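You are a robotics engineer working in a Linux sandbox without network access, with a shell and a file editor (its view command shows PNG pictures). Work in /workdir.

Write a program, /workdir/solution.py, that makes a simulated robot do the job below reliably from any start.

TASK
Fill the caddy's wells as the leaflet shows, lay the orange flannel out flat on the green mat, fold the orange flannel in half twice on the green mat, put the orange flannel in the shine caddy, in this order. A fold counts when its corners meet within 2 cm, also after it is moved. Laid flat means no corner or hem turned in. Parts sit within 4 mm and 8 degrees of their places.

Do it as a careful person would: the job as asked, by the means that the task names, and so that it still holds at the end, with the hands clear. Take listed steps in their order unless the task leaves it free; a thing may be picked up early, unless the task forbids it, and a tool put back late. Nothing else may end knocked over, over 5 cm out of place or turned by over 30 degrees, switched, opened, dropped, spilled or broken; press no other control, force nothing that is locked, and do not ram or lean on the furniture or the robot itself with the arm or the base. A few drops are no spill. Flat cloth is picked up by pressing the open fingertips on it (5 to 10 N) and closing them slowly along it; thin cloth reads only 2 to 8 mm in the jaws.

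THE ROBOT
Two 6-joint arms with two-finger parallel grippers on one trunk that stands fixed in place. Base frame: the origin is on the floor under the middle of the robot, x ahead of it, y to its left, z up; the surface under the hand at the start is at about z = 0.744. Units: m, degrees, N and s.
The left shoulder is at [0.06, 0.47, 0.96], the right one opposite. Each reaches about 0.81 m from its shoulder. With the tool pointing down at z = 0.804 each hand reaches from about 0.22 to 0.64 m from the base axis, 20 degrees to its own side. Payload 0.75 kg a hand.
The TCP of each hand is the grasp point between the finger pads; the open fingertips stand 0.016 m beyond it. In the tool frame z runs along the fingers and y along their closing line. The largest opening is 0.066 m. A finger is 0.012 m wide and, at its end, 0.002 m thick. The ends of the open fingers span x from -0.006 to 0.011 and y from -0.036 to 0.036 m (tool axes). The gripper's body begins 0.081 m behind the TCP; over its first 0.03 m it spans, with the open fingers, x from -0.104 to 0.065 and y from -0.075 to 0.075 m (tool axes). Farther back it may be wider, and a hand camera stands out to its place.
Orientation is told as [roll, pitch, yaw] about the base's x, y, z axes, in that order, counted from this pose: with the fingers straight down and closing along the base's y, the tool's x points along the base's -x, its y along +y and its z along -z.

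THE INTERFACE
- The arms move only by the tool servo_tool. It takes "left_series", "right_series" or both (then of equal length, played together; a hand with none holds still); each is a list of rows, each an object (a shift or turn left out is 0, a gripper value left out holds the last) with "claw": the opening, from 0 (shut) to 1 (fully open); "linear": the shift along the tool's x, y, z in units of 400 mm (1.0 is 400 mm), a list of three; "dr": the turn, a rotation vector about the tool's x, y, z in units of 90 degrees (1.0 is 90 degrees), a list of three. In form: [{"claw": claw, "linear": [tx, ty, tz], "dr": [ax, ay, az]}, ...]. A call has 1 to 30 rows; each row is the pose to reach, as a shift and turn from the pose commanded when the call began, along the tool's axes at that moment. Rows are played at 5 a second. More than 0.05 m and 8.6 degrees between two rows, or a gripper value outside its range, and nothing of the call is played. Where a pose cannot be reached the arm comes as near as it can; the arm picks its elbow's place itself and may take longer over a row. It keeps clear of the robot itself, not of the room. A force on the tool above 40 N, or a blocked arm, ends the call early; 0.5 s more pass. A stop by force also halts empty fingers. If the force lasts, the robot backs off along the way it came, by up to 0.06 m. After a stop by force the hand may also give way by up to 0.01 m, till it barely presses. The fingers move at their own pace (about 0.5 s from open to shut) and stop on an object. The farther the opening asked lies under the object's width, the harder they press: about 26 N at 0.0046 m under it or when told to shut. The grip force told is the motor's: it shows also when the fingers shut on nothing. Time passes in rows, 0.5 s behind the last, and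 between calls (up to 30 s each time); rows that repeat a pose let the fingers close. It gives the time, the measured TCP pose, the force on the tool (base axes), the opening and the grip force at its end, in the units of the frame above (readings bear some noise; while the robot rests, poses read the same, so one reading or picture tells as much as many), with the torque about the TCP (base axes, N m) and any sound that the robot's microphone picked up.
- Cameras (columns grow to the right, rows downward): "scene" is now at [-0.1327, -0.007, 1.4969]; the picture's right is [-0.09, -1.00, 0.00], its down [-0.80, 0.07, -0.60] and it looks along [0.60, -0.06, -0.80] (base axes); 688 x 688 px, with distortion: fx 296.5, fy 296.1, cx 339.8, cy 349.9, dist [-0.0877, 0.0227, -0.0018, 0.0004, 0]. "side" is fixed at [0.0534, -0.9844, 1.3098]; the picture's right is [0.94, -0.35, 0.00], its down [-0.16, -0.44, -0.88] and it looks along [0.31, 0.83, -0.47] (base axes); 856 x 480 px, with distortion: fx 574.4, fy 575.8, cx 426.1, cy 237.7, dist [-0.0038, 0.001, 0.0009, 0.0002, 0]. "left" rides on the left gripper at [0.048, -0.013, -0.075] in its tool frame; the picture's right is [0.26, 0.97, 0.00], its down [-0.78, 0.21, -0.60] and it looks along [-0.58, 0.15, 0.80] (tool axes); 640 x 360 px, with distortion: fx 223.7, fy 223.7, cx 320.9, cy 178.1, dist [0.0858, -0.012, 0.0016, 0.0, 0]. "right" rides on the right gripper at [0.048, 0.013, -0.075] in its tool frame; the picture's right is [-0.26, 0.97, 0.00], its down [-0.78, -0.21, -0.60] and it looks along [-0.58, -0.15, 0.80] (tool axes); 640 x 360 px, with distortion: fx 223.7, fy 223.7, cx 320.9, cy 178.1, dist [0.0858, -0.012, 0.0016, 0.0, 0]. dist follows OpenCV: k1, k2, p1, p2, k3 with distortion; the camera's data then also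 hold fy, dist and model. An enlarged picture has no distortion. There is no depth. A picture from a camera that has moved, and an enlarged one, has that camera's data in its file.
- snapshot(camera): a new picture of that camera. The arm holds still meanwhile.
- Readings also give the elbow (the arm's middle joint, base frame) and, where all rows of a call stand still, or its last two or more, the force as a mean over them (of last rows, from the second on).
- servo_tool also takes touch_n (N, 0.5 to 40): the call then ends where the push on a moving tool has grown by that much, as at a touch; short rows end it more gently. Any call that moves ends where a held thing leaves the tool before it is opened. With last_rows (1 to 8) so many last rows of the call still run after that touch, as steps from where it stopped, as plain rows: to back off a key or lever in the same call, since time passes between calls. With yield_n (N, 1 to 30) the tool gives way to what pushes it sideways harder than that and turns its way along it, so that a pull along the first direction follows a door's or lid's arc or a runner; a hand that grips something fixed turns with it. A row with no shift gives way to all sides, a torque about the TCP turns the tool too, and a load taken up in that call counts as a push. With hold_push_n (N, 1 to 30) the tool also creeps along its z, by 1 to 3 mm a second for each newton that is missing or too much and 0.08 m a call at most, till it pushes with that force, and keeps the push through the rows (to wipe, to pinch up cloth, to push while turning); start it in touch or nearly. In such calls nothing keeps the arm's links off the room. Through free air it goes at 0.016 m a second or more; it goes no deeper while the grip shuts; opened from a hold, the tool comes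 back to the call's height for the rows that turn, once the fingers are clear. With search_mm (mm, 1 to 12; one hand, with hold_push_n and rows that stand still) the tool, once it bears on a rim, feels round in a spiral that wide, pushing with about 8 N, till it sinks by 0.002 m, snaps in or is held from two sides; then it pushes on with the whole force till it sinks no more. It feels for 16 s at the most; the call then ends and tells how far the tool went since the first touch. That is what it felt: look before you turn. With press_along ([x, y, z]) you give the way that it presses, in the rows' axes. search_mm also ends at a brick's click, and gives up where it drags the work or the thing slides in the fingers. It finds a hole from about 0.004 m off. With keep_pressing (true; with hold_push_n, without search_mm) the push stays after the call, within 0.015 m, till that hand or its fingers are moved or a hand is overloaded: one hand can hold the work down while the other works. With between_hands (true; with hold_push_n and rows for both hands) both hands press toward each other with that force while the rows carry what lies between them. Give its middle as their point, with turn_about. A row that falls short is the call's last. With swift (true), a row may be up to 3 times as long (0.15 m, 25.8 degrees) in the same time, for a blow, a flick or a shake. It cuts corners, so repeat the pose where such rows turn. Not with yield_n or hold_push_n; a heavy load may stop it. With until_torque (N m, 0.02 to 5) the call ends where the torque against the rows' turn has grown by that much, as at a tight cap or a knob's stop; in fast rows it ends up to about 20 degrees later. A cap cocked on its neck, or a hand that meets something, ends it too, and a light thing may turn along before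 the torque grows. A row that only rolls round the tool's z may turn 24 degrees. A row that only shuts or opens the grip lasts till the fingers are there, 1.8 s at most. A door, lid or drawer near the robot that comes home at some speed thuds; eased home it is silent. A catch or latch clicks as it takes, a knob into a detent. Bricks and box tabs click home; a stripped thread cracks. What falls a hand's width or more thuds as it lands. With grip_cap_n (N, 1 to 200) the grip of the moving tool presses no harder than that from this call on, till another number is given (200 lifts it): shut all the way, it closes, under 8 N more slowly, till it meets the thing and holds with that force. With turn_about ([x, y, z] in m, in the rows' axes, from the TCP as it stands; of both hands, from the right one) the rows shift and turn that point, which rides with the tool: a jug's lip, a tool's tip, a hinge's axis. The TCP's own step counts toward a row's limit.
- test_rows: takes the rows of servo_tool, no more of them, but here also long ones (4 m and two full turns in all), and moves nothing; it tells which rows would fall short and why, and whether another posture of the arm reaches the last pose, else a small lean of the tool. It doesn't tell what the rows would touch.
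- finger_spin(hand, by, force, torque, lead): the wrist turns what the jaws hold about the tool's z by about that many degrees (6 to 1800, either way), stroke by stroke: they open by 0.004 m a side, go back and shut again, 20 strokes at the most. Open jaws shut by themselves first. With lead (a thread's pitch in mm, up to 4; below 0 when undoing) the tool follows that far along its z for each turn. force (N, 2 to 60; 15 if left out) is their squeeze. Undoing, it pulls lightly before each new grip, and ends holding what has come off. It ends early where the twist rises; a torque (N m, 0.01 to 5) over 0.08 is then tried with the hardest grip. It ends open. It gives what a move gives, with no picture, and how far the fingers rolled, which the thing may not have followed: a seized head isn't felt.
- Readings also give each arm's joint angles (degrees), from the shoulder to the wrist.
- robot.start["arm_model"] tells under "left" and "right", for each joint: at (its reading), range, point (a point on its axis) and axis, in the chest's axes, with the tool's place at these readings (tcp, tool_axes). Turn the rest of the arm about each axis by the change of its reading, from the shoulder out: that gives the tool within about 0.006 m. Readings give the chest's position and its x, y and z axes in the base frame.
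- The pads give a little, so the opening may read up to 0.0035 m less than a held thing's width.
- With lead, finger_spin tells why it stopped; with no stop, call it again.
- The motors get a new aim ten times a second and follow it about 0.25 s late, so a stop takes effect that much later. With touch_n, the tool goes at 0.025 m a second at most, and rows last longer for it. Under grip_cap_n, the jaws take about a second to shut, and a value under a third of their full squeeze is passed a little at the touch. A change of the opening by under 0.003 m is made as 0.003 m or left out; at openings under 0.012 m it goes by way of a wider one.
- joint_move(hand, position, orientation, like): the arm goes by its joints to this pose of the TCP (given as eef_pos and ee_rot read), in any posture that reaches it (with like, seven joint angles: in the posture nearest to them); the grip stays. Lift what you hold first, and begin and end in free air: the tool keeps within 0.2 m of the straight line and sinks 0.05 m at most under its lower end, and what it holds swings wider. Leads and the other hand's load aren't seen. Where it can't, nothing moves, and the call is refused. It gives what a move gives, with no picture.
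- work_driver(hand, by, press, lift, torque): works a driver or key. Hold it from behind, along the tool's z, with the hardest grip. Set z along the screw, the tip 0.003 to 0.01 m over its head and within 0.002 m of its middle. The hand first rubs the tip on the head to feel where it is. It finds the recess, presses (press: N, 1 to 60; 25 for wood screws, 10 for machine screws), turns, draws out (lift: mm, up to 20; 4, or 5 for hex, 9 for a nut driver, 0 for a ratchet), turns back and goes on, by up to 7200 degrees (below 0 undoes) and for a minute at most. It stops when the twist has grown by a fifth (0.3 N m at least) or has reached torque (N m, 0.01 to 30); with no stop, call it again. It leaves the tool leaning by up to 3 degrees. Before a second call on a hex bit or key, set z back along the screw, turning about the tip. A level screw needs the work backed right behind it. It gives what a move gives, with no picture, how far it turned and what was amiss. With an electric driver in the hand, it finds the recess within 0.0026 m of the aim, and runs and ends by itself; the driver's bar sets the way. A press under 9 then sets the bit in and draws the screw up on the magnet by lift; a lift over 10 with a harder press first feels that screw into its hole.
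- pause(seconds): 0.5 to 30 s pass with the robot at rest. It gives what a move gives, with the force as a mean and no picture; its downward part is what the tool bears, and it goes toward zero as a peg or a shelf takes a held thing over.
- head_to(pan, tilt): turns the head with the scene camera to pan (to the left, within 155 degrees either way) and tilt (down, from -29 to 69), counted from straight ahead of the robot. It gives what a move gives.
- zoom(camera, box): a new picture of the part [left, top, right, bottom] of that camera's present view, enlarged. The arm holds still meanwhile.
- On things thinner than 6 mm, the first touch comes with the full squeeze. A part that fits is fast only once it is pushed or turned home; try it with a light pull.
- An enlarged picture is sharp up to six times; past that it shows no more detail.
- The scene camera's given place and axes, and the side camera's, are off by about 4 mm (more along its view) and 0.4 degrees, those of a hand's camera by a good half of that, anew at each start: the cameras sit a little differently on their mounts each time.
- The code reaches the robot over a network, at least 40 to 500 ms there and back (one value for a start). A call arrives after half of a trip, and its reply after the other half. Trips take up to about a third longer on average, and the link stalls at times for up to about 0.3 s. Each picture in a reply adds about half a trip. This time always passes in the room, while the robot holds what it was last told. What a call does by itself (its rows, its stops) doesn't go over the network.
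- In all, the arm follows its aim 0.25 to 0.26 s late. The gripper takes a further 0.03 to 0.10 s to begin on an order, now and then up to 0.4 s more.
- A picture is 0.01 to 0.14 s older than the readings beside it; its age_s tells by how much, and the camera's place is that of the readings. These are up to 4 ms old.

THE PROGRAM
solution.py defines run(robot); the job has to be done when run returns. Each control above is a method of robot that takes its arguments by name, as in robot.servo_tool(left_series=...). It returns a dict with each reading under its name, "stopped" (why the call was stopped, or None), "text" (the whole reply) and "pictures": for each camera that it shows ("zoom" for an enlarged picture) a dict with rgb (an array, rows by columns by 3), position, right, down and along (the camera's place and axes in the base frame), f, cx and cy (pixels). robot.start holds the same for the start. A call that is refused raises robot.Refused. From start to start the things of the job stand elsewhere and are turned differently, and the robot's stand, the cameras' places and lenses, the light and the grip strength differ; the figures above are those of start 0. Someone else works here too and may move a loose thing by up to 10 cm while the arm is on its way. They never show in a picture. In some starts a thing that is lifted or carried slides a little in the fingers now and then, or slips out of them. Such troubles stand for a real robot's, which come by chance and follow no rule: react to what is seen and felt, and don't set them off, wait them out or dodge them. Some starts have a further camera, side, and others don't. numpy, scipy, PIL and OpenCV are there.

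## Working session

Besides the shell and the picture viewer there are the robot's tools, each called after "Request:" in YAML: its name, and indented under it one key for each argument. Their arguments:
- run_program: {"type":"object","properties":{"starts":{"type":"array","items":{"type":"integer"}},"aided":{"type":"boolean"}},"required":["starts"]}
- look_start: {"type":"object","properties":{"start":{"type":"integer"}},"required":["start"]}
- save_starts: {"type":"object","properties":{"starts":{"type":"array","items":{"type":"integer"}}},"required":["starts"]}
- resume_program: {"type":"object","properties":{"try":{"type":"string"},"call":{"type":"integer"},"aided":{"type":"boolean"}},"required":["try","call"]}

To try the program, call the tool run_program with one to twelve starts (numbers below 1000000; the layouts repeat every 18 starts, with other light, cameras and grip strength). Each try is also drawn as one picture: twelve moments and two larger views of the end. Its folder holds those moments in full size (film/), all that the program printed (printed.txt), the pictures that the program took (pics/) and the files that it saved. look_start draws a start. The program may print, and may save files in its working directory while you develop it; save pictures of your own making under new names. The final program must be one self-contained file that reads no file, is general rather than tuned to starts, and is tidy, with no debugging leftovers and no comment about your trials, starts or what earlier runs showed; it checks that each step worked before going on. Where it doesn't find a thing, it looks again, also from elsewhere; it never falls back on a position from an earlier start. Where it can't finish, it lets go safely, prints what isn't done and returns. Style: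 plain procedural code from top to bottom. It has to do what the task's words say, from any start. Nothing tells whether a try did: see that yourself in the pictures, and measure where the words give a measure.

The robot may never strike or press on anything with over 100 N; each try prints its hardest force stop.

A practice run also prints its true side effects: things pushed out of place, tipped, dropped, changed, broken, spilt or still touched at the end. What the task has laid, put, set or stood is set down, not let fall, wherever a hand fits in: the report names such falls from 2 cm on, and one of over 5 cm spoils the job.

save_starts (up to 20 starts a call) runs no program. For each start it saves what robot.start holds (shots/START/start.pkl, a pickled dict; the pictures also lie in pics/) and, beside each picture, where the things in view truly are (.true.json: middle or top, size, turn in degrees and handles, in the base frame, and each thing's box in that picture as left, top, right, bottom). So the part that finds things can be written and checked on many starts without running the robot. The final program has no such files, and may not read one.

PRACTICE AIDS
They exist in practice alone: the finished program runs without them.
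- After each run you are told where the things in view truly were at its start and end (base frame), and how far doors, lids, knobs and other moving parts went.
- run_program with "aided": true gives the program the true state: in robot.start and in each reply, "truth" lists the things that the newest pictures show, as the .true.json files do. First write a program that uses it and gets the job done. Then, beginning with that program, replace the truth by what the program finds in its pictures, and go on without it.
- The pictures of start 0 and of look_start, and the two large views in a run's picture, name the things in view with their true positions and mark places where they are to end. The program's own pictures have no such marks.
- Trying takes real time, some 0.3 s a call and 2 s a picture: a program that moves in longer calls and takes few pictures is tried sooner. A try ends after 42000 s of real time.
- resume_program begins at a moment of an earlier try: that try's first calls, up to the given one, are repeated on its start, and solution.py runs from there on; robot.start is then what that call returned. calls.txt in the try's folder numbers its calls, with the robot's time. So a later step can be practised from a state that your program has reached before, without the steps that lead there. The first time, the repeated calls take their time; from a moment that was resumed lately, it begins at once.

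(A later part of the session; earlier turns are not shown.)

```bash
cd /workdir && python3 dev/t82.py runs/110_start* | sed 's/ l\[.*//' | head -150
```

```text
== runs/110_start1
     flat far L (584  37 18) R (588 -234  9) near L (314  40  8) R (313 -235  3)
 349 taut        L (-260  16 31) A (537  14 18)  R (-244  20 19) A (519 -256  9) 
 354 laid        L ( -8  -4 24) A (541  17  3)  R (-24   1 14) A (524 -255 10)
 359 first_fold  L ( 10  -5  2) A (541  18  1)  R (-14  -2 17) A (527 -255  6) 
 406 ironed      L ( 12  -5  3) A (535  19  2)  R ( -3  -1  9) A (520 -256  6) 
 422 drawn       L (  4  11  2) A (324  16  1)  R (  2  -3 10) A (600  26  6) 
 436 taut        L (  3  11 46) A (271  22 18)  R (  1  -4 10) A (518  32  7) 
 438 lifted      L (  2  11 87) A (306  21 59)  R (  1  -4 10) A (517  33  7) 
 442 laid        (525  32  2) (  1  -4  7) (-27   3 40) (-29 -10 12) max 47
 448 second_fold (514  36  5) (  1  -3  6) ( 15   1  8) (-10  -9 23) max 31 
 476 crimped     (503  34  4) (  2  -2  4) ( 10   3  5) (  6  -3 13) max 11 
 490 turned      (348 -40  4) (  2   2  4) ( -3   9  6) (  3   5 14) max 12 
 506 laid        (516 -375  8) (  4   1  8) (  7   4  9) (  6   1 19) max 13 
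 511 stow        (515 -373  8) (  4   1  8) (  8   4  9) (  6   0 19) max 13 
 522 patted      (515 -373  8) (  4   1  7) (  7   4  9) (  6   0 18) max 12 
== runs/110_start12
     flat far L (549  86 15) R (534 -177  1) near L (284  96  2) R (270 -177  1)
 385 taut        L (-229 -17 26) A (507  97 15)  R (-240 -18 17) A (517 -168  1) 
 390 laid        L (-30 -15 14) A (506  99 15)  R (-29 -13 12) A (518 -168  1)
 395 first_fold  L (-10 -10 21) A (506  99 15)  R (-30  -9 23) A (523 -167  1) 
 421 ironed      L ( -4 -11 14) A (504 105  9)  R (-16 -13 22) A (523 -165  1) 
 436 drawn       L ( 10  -7 14) A (299  56  9)  R ( 10 -16 22) A (567  45  1) 
 453 taut        L (  0  -4 41) A (278  60 30)  R (  9 -16 23) A (515  54  1) 
 455 lifted      L (  0  -4 84) A (313  57 73)  R ( 10 -17 23) A (514  55  1) 
 459 laid        (525  58  1) ( 10 -10  8) (-15  -7 31) (-15  -3 20) max 34
 467 second_fold (525  58  1) ( 11 -10  6) ( 11  -8  8) ( -8  -2  8) max 21 
 496 crimped     (526  55  1) ( 10  -9  5) ( 10  -7  6) ( -5   1  8) max 18 
 510 turned      (309 -28  1) ( 10   9  5) (  8   9  7) (  0  -6  9) max 18 
 526 laid        (428 -312  3) ( 11   0 10) ( 12  -1 11) (  1  -5 14) max 14 
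 531 stow        (429 -307  3) ( 11  -1 10) ( 12  -1 11) (  1  -5 14) max 14 
 541 patted      (430 -307  3) ( 10   0  8) ( 12  -1  9) (  1  -5 12) max 13 
== runs/110_start14
     flat far L (516 163 13) R (524 -108 11) near L (252 159 14) R (256 -115  1)
 548 taut        L (-241   6 18) A (502 165 12)  R (-238   3 22) A (500 -105 11) 
 553 laid        L (-25   5  9) A (504 165 11)  R (-28   1 11) A (499 -105 11)
 558 first_fold  L ( -7   4 16) A (505 167  7)  R (-14   6 17) A (501 -103  9) 
 584 ironed      L ( -4   5  6) A (504 170  1)  R ( -1   5 14) A (500 -102  4) 
 600 drawn       L ( -5  -4  7) A (264  65  1)  R ( -6   0 16) A (536  61  8) 
 615 taut        L ( -1   6 47) A (258  53 19)  R ( -6  -1 16) A (507  59  9) 
 617 lifted      L ( -1   6 83) A (290  53 55)  R ( -6  -1 16) A (507  59  9) 
 621 laid        (511  60  5) ( -5   1 11) (-42   2 38) (-43  -7 11) max 53
 627 second_fold (511  61  3) ( -5   0 11) (-12   1 17) (-32  -8 15) max 35 
 656 crimped     (507  61  1) ( -5   1  6) ( -9   5  9) (-20   9 14) max 25 
 670 turned      (336  62  1) ( -2  -5  6) ( -6 -10 10) (-13 -22 13) max 28 
 686 laid        (376 -171  9) ( -1  -3 14) ( -2 -14 16) (-12 -21 19) max 26 
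 691 stow        (376 -170  9) ( -1  -3 14) ( -2 -13 15) (-12 -20 19) max 25 
 702 patted      (377 -170  9) ( -2  -3 14) ( -3 -13 15) (-12 -20 19) max 25 
== runs/110_start20
     flat far L (549  41 23) R (577 -226  1) near L (290  33  9) R (301 -242  2)
 336 taut        L (-233  -6 35) A (503  33 23)  R (-249  -3 17) A (519 -235  1) 
 341 laid        L (-11  -5 25) A (503  33 23)  R (-24   0 12) A (521 -236  1)
 346 first_fold  L (  1   1 18) A (512  38 15)  R (-10   4 16) A (521 -235  1) 
 372 ironed      L (  3   2  4) A (505  43  2)  R (  4   5 11) A (513 -235  1) 
 387 drawn       L ( -3   2  4) A (290  26  2)  R ( -3   3 10) A (565  28  1) 
 401 taut        L ( -2   9 23) A (267  28 21)  R ( -4   3 11) A (520  23  1) 
 403 lifted      L ( -2   8 62) A (302  28 59)  R ( -4   3 11) A (520  23  1) 
 407 laid        (528  22  1) ( -3   3  6) (-42  10 12) (-38   2 10) max 45
 413 second_fold (526  24  1) ( -3   4  6) (-18  10 20) (-37   3 14) max 39 
 442 crimped     (523  26  1) ( -2   4  6) ( -9  10 15) (-19  10 13) max 25 
 456 turned      (314 -19  1) ( -4  -2  6) (-10  -9 15) (-10 -19 13) max 25 
 470 laid        (468 -376  3) ( -2   1  9) (-12  -4 18) (-17 -13 16) max 25 
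 475 stow        (467 -375  3) ( -1   1  8) (-12  -3 18) (-17 -12 15) max 24 
 485 patted      (468 -375  3) ( -2   1  8) (-12  -3 19) (-17 -12 16) max 25 
== runs/110_start22
     flat far L (589  33  8) R (584 -235 14) near L (323  36  1) R (323 -240  1)
 507 taut        L (-252   0 26) A (526  23  8)  R (-238   5 19) A (517 -246 14) 
 512 laid        L (-18  -5 15) A (528  22 10)  R (-13   2 11) A (516 -247 14)
 517 first_fold  L ( -7  -3 17) A (529  22  9)  R ( -6   6 22) A (522 -247 11) 
 545 ironed      L ( -4  -3 12) A (524  29  2)  R (  9   4 11) A (523 -248  4) 
 560 drawn       L (  1  -5 12) A (337  24  2)  R ( -4   9 11) A (608  16  5) 
 575 taut        L ( -4   0 38) A (276  16 32)  R ( -5   7 12) A (524  24  6) 
 577 lifted      L (-12  -7 76) A (318  22 25)  R ( -5   7 12) A (523  24  6) 
 581 laid        (526  27  5) ( -5   7  9) (-45   4 22) (-81  -7  7) max 81
 587 second_fold (526  27  4) ( -5   6  6) (-15  10 12) (-84  -8  6) max 84 
 613 crimped     (531  25  2) ( -3   6  4) (-15  13  9) (-77 -17  6) max 79 
 627 turned      (358 -19  3) ( -6  -3  5) (-13 -15 10) ( 16 -77  6) max 79 
 643 laid        (520 -366  9) ( -2  -1 11) (-13  -7 16) (-33 -75  7) max 82 
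 648 stow        (520 -366  9) ( -2  -1 11) (-14  -6 15) (-33 -75  7) max 82 
 659 patted      (520 -366  9) ( -2  -1 10) (-14  -7 16) (-33 -75  7) max 82 
== runs/110_start24
     flat far L (576 133  2) R (572 -134  2) near L (305 137  4) R (300 -138  1)
 361 taut        L (-244 -10 21) A (528 137  1)  R (-247  -4 22) A (529 -135  5) 
 366 laid        L (-25  -6  9) A (522 134  7)  R (-29  -4  7) A (524 -136  8)
 371 first_fold  L (-30  -8 13) A (524 136  3)  R (-20   3 17) A (526 -134  6) 
 397 ironed      L (-16  -5 13) A (520 136  1)  R (  3   5  7) A (520 -137  2) 
 412 drawn       L (  2 -17 13) A (316  79  1)  R ( -6   2  7) A (585  38  2) 
 427 taut        L (  1 -10 33) A (280  53 33)  R ( -7   1  9) A (524  71  4) 
 429 lifted      L (  2 -10 69) A (311  56 69)  R ( -7   1  8) A (524  71  3) 
 433 laid        (523  75  1) ( -3   2  6) (-37 -11 21) (-39  -1 20) max 43
 439 second_fold (524  75  1) ( -4   1  9) (-20  -3 10) (-44   4 20) max 48 
 466 crimped     (522  75  1) ( -3   2  3) ( -7   2  5) (-21   7 13) max 25 
 479 turned      (318 -25  1) ( -2  -2  3) ( -3  -7  5) ( -8 -22 13) max 26 
 495 laid        (465 -266  5) (  1  -1  8) ( -2  -4 10) (-13 -15 16) max 23 
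 500 stow        (464 -258  4) (  1  -1  8) ( -2  -3  9) (-14 -14 15) max 23 
 511 patted      (464 -258  4) (  1  -1  8) ( -2  -3 10) (-14 -14 15) max 23 
== runs/110_start26
     flat far L (573 141  1) R (573 -130  2) near L (302 138  3) R (300 -139  1)
 392 taut        L (-235 -20 25) A (511 149  1)  R (-250 -18 18) A (525 -122  2) 
 397 laid        L (-44 -12 15) A (509 150  1)  R (-42  -9  8) A (530 -123  3)
 402 first_fold  L (-51 -10 19) A (509 150  1)  R (-36  -3 12) A (532 -122  2) 
 428 ironed      L (-18  -5 15) A (503 149  1)  R ( -1   2 11) A (527 -125  2) 
 443 drawn       L (  0 -19 15) A (305  76  1)  R ( -3   1 11) A (576  45  2) 
 460 taut        L (  1 -18 35) A (272  56 24)  R ( -3  -1 11) A (515  71  2) 
 462 lifted      L (  3 -18 71) A (302  59 60)  R ( -3  -1 11) A (514  71  2) 
 466 laid        (520  71  2) ( -3   3  6) (-42 -13 27) (-42   5 15) max 51
 474 second_fold (518  71  2) ( -3   3  6) (-12   3 12) (-41  13  5) max 43 
 501 crimped     (511  67  2) ( -2   2  4) (-10   6  8) (-34  12  7) max 36 
 515 turned      (311 -28  2) ( -2  -3  4) ( -6 -11  8) (-11 -34  7) max 36 
 531 laid        (468 -269  4) (  0   0  7) ( -8  -2 11) (-20 -12 12) max 25 
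 536 stow        (467 -269  4) (  1   0  7) ( -7  -1 11) (-19 -10 11) max 23 
 547 patted      (467 -269  4) (  0   0  7) ( -8  -1 10) (-19 -11 11) max 23 
== runs/110_start3
     flat far L (544  92 15) R (550 -181 13) near L (281 100  1) R (280 -173  3)
 351 taut        L (-240   6 19) A (512  81 15)  R (-243  10 22) A (515 -193 12) 
 356 laid        L (-15   3 12) A (517  81 15)  R (-18   7 11) A (517 -193 12)
 361 first_fold  L (-11  -1 21) A (523  82  9)  R ( -9   7 19) A (521 -193  5) 
 387 ironed      L ( -2   1 21) A (514  85  9)  R ( -2   3 11) A (517 -190  6) 
 402 drawn       L ( -5  -3 19) A (299  59 11)  R ( -4  -1 11) A (571  43  6) 
 419 taut        L ( -1  -7 30) A (269  57 22)  R ( -4  -1 11) A (519  56  6) 
 421 lifted      L ( -1  -7 69) A (302  57 61)  R ( -3  -1 11) A (518  56  6) 
 424 laid        (537  50  3) ( -3  -1  9) (-47  -1 23) (-46   6 15) max 51
 432 second_fold (537  50  3) ( -2   0  6) (  6   2  9) (-21  -2 23) max 31 
 459 crimped     (541  43  1) ( -3   1  3) (  7   5  2) ( -7  11 12) max 18 
 473 turned      (331 -19  1) ( -2  -3  3) ( -4   7  2) (-12  -6 12) max 18 
 487 laid        (463 -333  3) (  1   0  5) (  6   4 10) ( -6  -1 14) max 14 
 492 stow        (463 -333  3) (  0   0  4) (  5   6  9) ( -6   1 13) max 13 
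 503 patted      (463 -333  3) (  1   1  5) (  5   7  7) ( -6   1 12) max 13 
== runs/110_start31
== runs/110_start35
     flat far L (579  47 15) R (589 -225 10) near L (316  39  8) R (317 -233  8)
 399 taut        L (-237 -12 25) A (499  39 16)  R (-242   2 34) A (507 -232  9) 
 404 laid        L (-16 -10 19) A (504  40 15)  R (-20   7 23) A (506 -232  9)
 409 first_fold  L ( -9  -8  7) A (509  40 10)  R (  4  11 17) A (507 -231  8) 
 435 ironed      L (  7   0  1) A (504  43  1)  R (  7  14  1) A (505 -234  1) 
 451 drawn       L (  0   6  1) A (330  18  1)  R (-14   5  1) A (603  12  1) 
 468 taut        L (  1   9 23) A (260  13 20)  R (-15   5  1) A (501  33  1) 
 470 lifted      L ( -1   9 60) A (293  15 56)  R (-15   5  1) A (501  33  1) 
 474 laid        (508  33  1) (-14   3  1) (-44   9 13) (-44   1 11) max 46
 482 second_fold (508  32  1) (-14   4  1) (-28  11 24) (-39   1 15) max 41 
 531 crimped     (501  34  1) ( -7  10  1) (-22  12 20) (-34   2 15) max 37 
 545 turned      (354 -24  1) ( -9  -7  1) (-12 -22 20) ( -2 -34 15) max 37 
 561 laid        (539 -367  3) ( -6   1  3) (-15 -11 22) (-24 -27 17) max 39 
 566 stow        (539 -366  3) ( -6   1  3) (-16 -10 22) (-24 -27 17) max 39 
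 577 patted      (539 -366  3) ( -5   1  3) (-14 -10 22) (-24 -27 17) max 39 
== runs/110_start7
     flat far L (567  37  1) R (560 -236 12) near L (297  44  5) R (290 -231  3)
 393 taut        L (-249   5 28) A (528  27  1)  R (-241  10 17) A (521 -245 12) 
 398 laid        L (-23  -3 19) A (540  28  1)  R (-21   3 11) A (522 -246 12)
 403 first_fold  L (  0  -6 12) A (539  28  1)  R (-12   2 18) A (526 -246  7) 
```

```bash
cd /workdir && python3 dev/t82.py runs/110_start7 runs/110_start9 | sed 's/ l\[.*//' | tail -26; cat dev/60_fold.py
```

```text
 444 drawn       L (  2  -1  9) A (313  42  1)  R ( -2   1 12) A (585   4  2) 
 461 taut        L ( -2   5 47) A (277  22 19)  R ( -2   0 12) A (524  24  3) 
 463 lifted      L (  0   6 84) A (312  23 56)  R ( -2   0 12) A (524  24  3) 
 467 laid        (535  21  1) ( -1   3  9) (-37  10 34) (-37   2  9) max 51
 475 second_fold (532  24  1) ( -1   3  7) ( -5   8 12) (-40  -1 20) max 44 
 503 crimped     (525  27  1) (  0   3  6) ( -5   8 10) (-30   5 23) max 38 
 517 turned      (320 -27  1) ( -3  -1  6) ( -8  -6 10) ( -5 -31 24) max 39 
 533 laid        (476 -380  5) (  0   0 10) ( -6  -2 13) (-17 -21 27) max 35 
 538 stow        (475 -380  4) (  1   0 10) ( -5  -1 13) (-16 -21 27) max 35 
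 549 patted      (475 -380  4) (  1   0 10) ( -6  -1 12) (-16 -21 27) max 35 
== runs/110_start9
     flat far L (552 163 16) R (569 -100 15) near L (291 152 11) R (304 -118 -1)
 520 taut        L (-239  -3 40) A (518 164 16)  R (-239   8 22) A (517 -98 16) 
 525 laid        L (-19  -8 27) A (523 166  8)  R (-16   7 13) A (516 -99 16)
 530 first_fold  L (  2  -2 18) A (524 165  5)  R (-16  10 13) A (522 -102  9) 
 556 ironed      L (  7  -1 13) A (506 170  1)  R ( -4   1  6) A (515 -97  1) 
 572 drawn       L (  1   6 12) A (298  59  1)  R ( -2  -3  6) A (564  62  2) 
 589 taut        L (  2  13 47) A (275  57 28)  R ( -2  -4  7) A (519  63  2) 
 591 lifted      L (  2  14 86) A (309  56 68)  R ( -2  -4  7) A (518  63  2) 
 595 laid        (528  59  3) ( -2  -3  9) (-25   7 35) (-26  -7 16) max 41
 603 second_fold (530  61  1) (  1  -3  7) (  4   5 13) (-15  -7 19) max 24 
 631 crimped     (522  64  1) (  3  -3  4) (  4   5  7) ( -2   5 15) max 15 
 645 turned      (322  44  1) (  2   2  5) ( -6   4  8) ( -4  -3 16) max 16 
 660 laid        (455 -169  5) (  5  -1 11) ( 12  -3 15) ( 11 -14 19) max 23 
 665 stow        (455 -168  5) (  5  -1 10) ( 12  -2 14) ( 10 -13 19) max 22 
 676 patted      (454 -168  3) (  5  -1 10) ( 13  -2 12) ( 11 -13 16) max 21 


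# ---------------------------------------------------------------- folding

# The way of the hands over the fold: reach beyond it and height, as shares of the cloth's length from there to the jaws.
FOLD_PATH = np.array([(-0.69, 0.55), (-0.32, 0.81), (0.05, 0.85), (0.42, 0.67), (0.69, 0.39), (0.88, 0.2), (1.0, 0.13)])


def look_beyond(start, near, far, width):
    """An enlarged view of the bench between two reaches beyond a frame, and the low and the high corner of that region."""
    region = corners_of(np.r_[from_frame(start, [(near + far) / 2, 0.0, 0.0])[:2], start[2]], ((far - near) / 2, width / 2), CLOTH_Z)
    return scene_zoom(region), region.min(0), region.max(0)


def on_mat(point, half):
    """The place nearest to a point where a cloth, this long and wide from its middle, lies on the mat."""
    room = MAT_HALF - np.r_[half, 0.0]
    return from_frame(state["mat"], np.clip(to_frame(state["mat"], point), 0.012 - room, room - (0.001, 0.01, 0.0)))[:2]


def draw_taut(flannel, hold):
    """Pulls the flannel toward the robot by the held hem. Gives the frame midway between the hands."""
    start = np.r_[min(0.275, state["mat"][0] - 0.087), on_mat(flannel["middle"], flannel["sides"][1:3] / 2)[1], state["mat"][2]]
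    carry_hem(start, [(0.0, 0.022)], hold, 0.01)
    settle(HANDS, 0.002, 1)
    return start


def fold_line(start, span, doubled):
    """The point of the taut flannel's middle stripe that lies beyond the left hand, and the bearing to fold it along.

    That is square to the stripe. The doubled flannel is folded along its length instead, so that its open corners meet."""
    flannel = map_flannel(*look_beyond(start, 0.07, 0.28, span + 0.11))
    VIEWS[-1][1]["tag"] = "look taut"; cloth("taut")
    if flannel is None:
        raise Trouble("the held flannel was not seen")
    flannel["middle"] = from_frame(start, [FLANNEL / 2 - HEM, 0.0, CLOTH_Z])
    across, along = (middle_line(flannel, start[2] + np.radians(about + np.arange(-12, 12, 0.25)))[0] for about in (0, 90))
    point = tips_of("left")[:2] - across[:2] * (across @ at_height(tips_of("left"), 1.0))
    log("FOLD LINE", point, "across %.1f along %.1f" % (math.degrees(bearing(across)), math.degrees(bearing(along)) - 90))
    return at_height(point, MAT_Z), bearing(along) - math.radians(89.2) if doubled else bearing(across)


def layer_left(start, span):
    """Whether some of the flannel stayed on the mat where the hands have lifted its hem."""
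    view, low, high = look_beyond(start, -0.045, 0.005, span + 0.08)
    VIEWS[-1][1]["tag"] = "look lifted"; cloth("lifted")
    area = opened(tints_at(view, level_grid(low, high, CELL, CLOTH_Z))[0] > 0.6, 3).sum() * CELL ** 2
    log("LEFT %.0f" % (1e6 * area))
    return area > 0.0005


def fold(flannel, gaps, pitch, doubled):
    """Both hands pinch the near hem, these gaps from its ends, and carry it onto the far one.

    Each goes to its mirror image beyond the fold: the cloth doesn't shear, so any other way would skew the fold."""
    spots = near_spots(flannel, gaps)
    span = line_of(spots["left"][0], spots["right"][0])[2]
    poses = next(filter(None, (hem_grips(spots, pitch, roll=3.5 * doubled, depth=depth) for depth in np.arange(0.01, 0.026, 0.003))), None)
    if poses is None:
        raise Trouble("the flannel's hem is out of reach")
    if not pinch_hem(poses, spots):
        return
    start = draw_taut(flannel, (span, pitch))
    point, yaw = fold_line(start, span, doubled)
    tips = np.array([at_height(tips_of(hand), MAT_Z) for hand in HANDS])
    lengths = np.clip((point - tips) @ heading(yaw), 0.075, 0.13)
    log("LENGTHS", np.round(1000 * lengths))
    path = [hem_poses(tips + np.outer(lengths, (1 + reach) * heading(yaw) + height * UP), yaw, pitch) for reach, height in FOLD_PATH]
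    follow_both(path[:1], 0.015)
    if doubled and layer_left(start, span) or not holding(HANDS):
        carry_hem(start, [(0.0, 0.022), (-0.01, 0.012)], (span, pitch), 0.015)
    else:
        follow_both(path[1:], 0.015)
        settle(HANDS, 0.0015, 2)
        peek(HANDS, "laid")
    let_go(HANDS)


def first_fold(flannel):
    fold(flannel, (0.016, 0.016), FACE_TO_FACE, False)


def second_fold(flannel):
    """The left hand keeps so near the closed edge that it stands on both layers, whichever of them is the wider."""
    fold(flannel, (flannel["sides"][2] - 0.111, 0.014), BACK_TO_BACK, True)


def top_corner(flannel, number, height):
    """Where a corner of the top layer belongs, at a height over the mat, as its stripes tell."""
    before, corner, after = (flannel["box"][(number + k) % 4] for k in (-1, 0, 1))
    ways = level(after - corner), level(before - corner)
    depths = np.r_[stripe_depths(flannel, corner + 0.115 * ways[1], corner + 0.025 * ways[1], 1),
                   stripe_depths(flannel, corner + 0.025 * ways[0], corner + 0.115 * ways[0], 1)]
    point = corner + (depths - FIRST_STRIPE + 0.003) @ ways
    return point + height * (state["lens"]["position"] - point) / (state["lens"]["position"] - point)[2]


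def iron_top(flannel, pitch, height):
    iron_hem(top_corner(flannel, 0, height), top_corner(flannel, 3, height), pitch)


def is_doubled(flannel):
    """Whether the flannel lies folded once. The upper layer's stripe shows where its hem lies."""
    depths = stripe_depths(flannel, *flannel["box"][1:3])
    log("DOUBLED", depths)
    return (flannel["gaps"].max() < 0.025 and np.abs(flannel["sides"][::2] - FLANNEL - 0.005).max() < 0.018
            and np.abs(flannel["sides"][1::2] - FLANNEL / 2 - 0.01).max() < 0.02
            and np.abs(depths - FLANNEL / 2 + FIRST_STRIPE).max() < 0.018)


def turn_strip(flannel):
    """Presses both hands on the doubled flannel and turns it, so that its closed edge lies on the right."""
    end = np.r_[on_mat([0.425, 0.0, 0.0], (FLANNEL / 2, FLANNEL / 4)), state["mat"][2] + math.pi / 2 + 0.06]
    path = [side_by_side({hand: (from_frame(frame, [-0.01, 0.1 * SIDE[hand], MAT_Z + 0.004]), frame[2],
                                 8 * outward(hand, np.r_[frame[:2], 0.0])) for hand in HANDS})
            for frame in np.linspace(flannel["frame"], end, 9)]
    approach(path[0])
    go(path[0], 0.03 * UP, step=0.02, jaws=0.0)
    press(path[0], 4.0)
    follow_both(path[1:], 0.008)
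    rise(HANDS, 0.06 * UP)


def is_quartered(flannel):
    return flannel["gaps"].max() < 0.018 and np.abs(flannel["sides"] - FLANNEL / 2 - 0.005).max() < 0.02


def turn_packet(flannel):
    """Presses both fingertips on the twice folded flannel, draws it near and turns its open corner toward the robot."""
    start, end = flannel["box"].mean(0), np.r_[on_mat([0.38, -0.08, 0.0], (0.095, 0.095)), CLOTH_Z]
    facing = bearing(outward("right", start)) - 0.25
    path = [pressing("right", start + math.sin(angle) * (end - start), facing + angle) for angle in np.linspace(0, math.pi / 2, 9)]
    if None in path:
        raise Trouble("the folded flannel is out of reach")
    approach({"right": path[0]})
    go({"right": path[0]}, 0.03 * UP, step=0.02, jaws=FULL_OPENING)
    press({"right": path[0]}, 4.0)
    follow({"right": path[1:]}, step=0.008)
    rise(["right"], 0.06 * UP)


def closed_corner(flannel):
    """The number of the corner where both folds meet. It lies far right, and to the right once it has been drawn."""
    return np.argmax(flannel["box"] @ heading(-1.17))


def press_corners(flannel):
    """Pats down the place where the four corners of the twice folded flannel meet, and looks at it again."""
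    corner = flannel["box"][closed_corner(flannel) - 2]
    pat(corner + 0.018 * level(flannel["box"].mean(0) - corner))
    park(HANDS)
    return seen("look patted")[0]
```

```bash
cd /workdir
cat dev/e55.py dev/dbg.py; cat dev/t90.py; grep -h "LENGTHS\|LEFT" runs/110_start*/log.txt | tr '\n' ' '
```

```text
def after(tag):
    release()
    return seen("look " + tag)[0]

def folds(f):
    PEEK.update(["laid"])
    for _ in range(3):
        first_fold(f)
        f = after("first_fold")
        if f["area"] < 0.8 * FLANNEL ** 2: break
    iron_top(f, FACE_TO_FACE, 0.003)
    f = after("ironed fold")
    is_doubled(f)
    turn_strip(f)
    f = after("drawn fold")
    for _ in range(3):
        second_fold(f)
        f = after("second_fold")
        if f["area"] < 0.42 * FLANNEL ** 2: break
    iron_top(f, BACK_TO_BACK, 0.007)
    f = after("crimped fold")
    turn_packet(f)
    f = after("turned fold")
    for _ in range(2):
        stow(f)
        f = after("stow")
        if np.abs(to_frame(state["caddy"], f["middle"]) - TRAY_MIDDLE)[1] < 0.1: break
    f = press_corners(f)
    log("STOWED", is_stowed(f))

@guarded
def run(robot):
    if "SAVED" in globals():
        restore(robot)
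    else:
        prepare(robot)
        fill_wells()
        park(HANDS)
    STYLE["rounds"] = 8
    folds(lay_flat())


import pickle, time, copy, base64, zlib
CALLS = []
VIEWS = []
MARKS = {}
BASE = [0]
_command = command
def command(name, **arguments):
    try:
        reply = _command(name, **arguments)
    except state["robot"].Refused as e:
        log("REFUSED", name, str(e)[:200]); raise
    if reply.get("truth"):
        state.setdefault("truth", {}).update({t["name"]: t for t in reply["truth"]})
    CALLS.append((name, arguments, {k: v for k, v in reply.items() if k not in ("pictures",)}))
    if reply.get("stopped"): log("STOPPED", name, str(reply["stopped"])[:150])
    for m in re.findall(r"\w+ hand out of reach.*", reply.get("text", "")): log("SHORT", m[:5], m[55:160])
    return reply
def _keep(f):
    def g(*a, **k):
        v = f(*a, **k); VIEWS.append((len(CALLS), dict({k: x for k, x in v.items() if k != "rgb"}, truth=dict(state.get("truth", {}))))); return v
    return g
hand_view, scene_zoom, scene_view = _keep(hand_view), _keep(scene_zoom), _keep(scene_view)
def log(*a):
    with np.printoptions(precision=4, suppress=True, linewidth=250), open("log.txt", "a") as f:
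        print(BASE[0] + len(CALLS), "t%.0f" % state["readings"]["clock"], *a, file=f)
def thing(name):
    return state.get("truth", {}).get(name) or [t for t in state["robot"].start["truth"] if t["name"] == name][0]
def show(hand, tag=""):
    p, R = hand_pose(hand); g, G = state["goal"][hand]; r = state["readings"]
    log(tag, hand, p, "miss", np.round((p - g) * 1000, 1), np.round(np.degrees(turn_between(G, R)), 1), "F", r[hand + "_wrist_force"], "w", r[hand + "_grip_width"], r[hand + "_finger_force"])
def _plain():
    s = {k: v for k, v in state.items() if k not in ("robot", "lens", "readings")}
    s["lens"] = dict({k: v for k, v in state["lens"].items() if k not in ("rgb", "colours")}, shape=state["lens"]["rgb"].shape)
    s["readings"] = {k: v for k, v in state["readings"].items() if k not in ("pictures", "text", "truth")}
    return copy.deepcopy(s)
def mark(name):
    MARKS[name] = (BASE[0] + len(CALLS), _plain()); log("MARK", name); dump()
def restore(robot):
    ms = pickle.loads(zlib.decompress(base64.b64decode(SAVED)))
    n, s = min(ms if isinstance(ms, list) else [ms], key=lambda m: abs(m[1]["readings"]["clock"] - robot.start["clock"]) + np.abs(np.subtract(m[1]["readings"]["left_eef_pos"], robot.start["left_eef_pos"])).sum() * 1000)
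    BASE[0] = n; state["push"] = {h: 0.0 for h in HANDS}; state["astray"] = set(); state.update(s); state["robot"] = robot
    state["lens"]["rgb"] = np.zeros(state["lens"]["shape"], np.uint8)
    log("RESTORED", robot.start.get("clock"))
def dump():
    pickle.dump((CALLS, VIEWS, _plain()), open("log.pkl", "wb")); pickle.dump(MARKS, open("marks.pkl", "wb"))
def guarded(f):
    def run(robot):
        try:
            f(robot)
        except Exception:
            import traceback
            log(traceback.format_exc()); print(traceback.format_exc().splitlines()[-1][-80:])
        dump()
    return run
def prepare(robot):
    begin(robot)
    key = tuple(round(float(v), 2) for v in (state["lens"]["f"], state["lens"]["cx"]))
    known = [v for k, v in pickle.loads(zlib.decompress(base64.b64decode(CACHE))).items() if k[-2:] == key]
    park(HANDS)
    if known:
        state.update(known[0])
        for hand in HANDS: state["goal"][hand] = hand_pose(hand)
        log("cached calibration")
    else:
        survey()
        for hand in HANDS:
            calibrate(hand); park([hand])
        mark("calibrated")
def cloth(tag=""):
    t = thing("orange flannel"); c = np.array(t["own_corners"])
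    log("CLOTH", tag, t["lies_open"], t["own_corners"], "top", t["top_z"], "sides", np.linalg.norm(c - np.roll(c, 1, 0), axis=1))
    return c + np.r_[state["mat"][:2] - thing("green mat")["top"][:2], 0]
def cloth_now():
    return np.array(thing("orange flannel")["own_corners"])
def look(tag, centre=None, r=0.22):
    m = state["mat"] if centre is None else centre
    scene_zoom(corners_of([m[0], m[1], 0], (r, r), MAT_Z if centre is None else centre[2]))
    return cloth(tag)
STYLE = {"rounds": 12, "tries": 1, "jaws": 0.05, "grip": 0.075, "bias": 0.004}
PEEK = set()
def pairs(c): return np.round(1000 * np.sort([np.linalg.norm(a - b) for i, a in enumerate(c) for b in c[:i]]))
def seen(tag):
    f = look_at_flannel(); VIEWS[-1][1]["tag"] = tag
    c = cloth("%s A %.3f S %s G %s N %.0f %s" % (tag, f["area"] / FLANNEL ** 2, np.round(f["sides"] * 1000), np.round(f["gaps"] * 1000), 1000 * near_hem(f, state["mat"][2])[2], state["why"]))
    mark(tag + "." * sum(k.rstrip(".") == tag for k in MARKS))
    if "fold" in tag or "carried" in tag or "missed" in tag: log("PAIRS", pairs(c))
    return f, c
def peek(hands, tag):
    for hand in hands:
        if tag in ("push", "shut", "up", "laid", "opened", "swept"):
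            r = state["readings"]; g = state["goal"][hand]
            log("  ", tag, hand, tips_of(hand), "miss", np.round((hand_pose(hand)[0] - g[0]) * 1000, 1), "lean %.0f" % math.degrees(math.acos(min(-g[1][2, 2], 1))), "Fz", r[hand + "_wrist_force"][2], "w", r[hand + "_grip_width"], r[hand + "_finger_force"])
        if tag in PEEK and tag not in ("hang", "laid", "opened"): hand_view(hand, None if tag == "top" else (140, 30, 500, 270)); VIEWS[-1][1]["tag"] = "s " + tag + " " + hand
    if tag in ("down", "opened") and "both" in PEEK:
        state["lens"] = state["lens"]; scene_zoom(corners_of([0.38, 0, 0], (0.01, 0.01), MAT_Z)); cloth(tag)
    if tag in PEEK and tag in ("hang", "laid", "opened"):
        m = np.mean([tips_of(h) for h in hands], 0); m[2] = (m[2] + MAT_Z) / 2
        scene_zoom(corners_of([m[0], m[1], 0], (0.2 if tag == "hang" else 0.12,) * 2, m[2])); VIEWS[-1][1]["tag"] = "look " + tag; cloth(tag)
# rectified views: t90.py tags(comma) which(0 first fold,1 second) scale runs...
exec(open('dev/load.py').read())
tags=sys.argv[1].split(','); which=int(sys.argv[2]); cell=float(sys.argv[3])/1000; cols=[]
for run in sys.argv[4:]:
    calls,views,st=load_run(run)
    vs=[v for v in views if v.get('tag','').startswith('look')]
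    cut=[i for i,v in enumerate(vs) if 'drawn' in v['tag']]
    if not cut: continue
    vs=vs[cut[0]:] if which else vs[:cut[0]]
    ims=[]; mid=None
    for t in tags:
        v=[v for v in vs if v['tag'][5:].startswith(t)][-1]
        c=np.array(v['truth']['orange flannel']['own_corners'])+np.r_[st['mat'][:2]-v['truth']['green mat']['top'][:2],0]
        if mid is None: mid=np.array([c[:,0].max(),c[:,1].max()-.07 if which else c[:,1].mean()])
        w=.1 if which else .16
        g=level_grid(mid-[.17,w],mid+[.04,w],cell,CLOTH_Z)[:int(.21/cell)-1,:int(2*w/cell)-1]
        im=np.ascontiguousarray(sample(v['rgb'],project(v,g))[::-1,::-1])
        for p in c:
            q=(g[-1,-1]-p)/cell; cv2.circle(im,(int(q[1]),int(q[0])),2,(0,255,255),-1)
        cv2.putText(im,'%d %s'%(num(run),t),(2,10),0,.4,(255,255,0),1,cv2.LINE_AA); ims.append(im)
    cols.append(np.vstack(ims))
n=min(len(cols),int(1800/cols[0].shape[1])); cols+=[cols[0]*0]*(-len(cols)%n)
saveim('pics/m.png',np.vstack([np.hstack(cols[i:i+n]) for i in range(0,len(cols),n)]))
349 t503 LENGTHS [129. 113.] 436 t648 LENGTHS [112. 112.] 438 t650 LEFT 0 385 t640 LENGTHS [ 99. 105.] 453 t769 LENGTHS [117. 115.] 455 t771 LEFT 0 548 t900 LENGTHS [109. 105.] 615 t1015 LENGTHS [105. 105.] 617 t1016 LEFT 0 336 t594 LENGTHS [112. 113.] 401 t729 LENGTHS [111. 111.] 403 t731 LEFT 362 507 t777 LENGTHS [118. 112.] 575 t891 LENGTHS [106. 112.] 577 t893 LEFT 0 361 t602 LENGTHS [107. 107.] 427 t725 LENGTHS [103. 114.] 429 t727 LEFT 0 392 t564 LENGTHS [ 95. 108.] 460 t682 LENGTHS [104. 114.] 462 t684 LEFT 0 351 t498 LENGTHS [115. 113.] 419 t610 LENGTHS [110. 109.] 421 t612 LEFT 173 399 t578 LENGTHS [112. 111.] 468 t694 LENGTHS [103. 111.] 470 t696 LEFT 0 393 t571 LENGTHS [118. 111.] 461 t685 LENGTHS [111. 109.] 463 t687 LEFT 0 520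 t829 LENGTHS [113. 110.] 589 t960 LENGTHS [113. 113.] 591 t962 LEFT 0 
```

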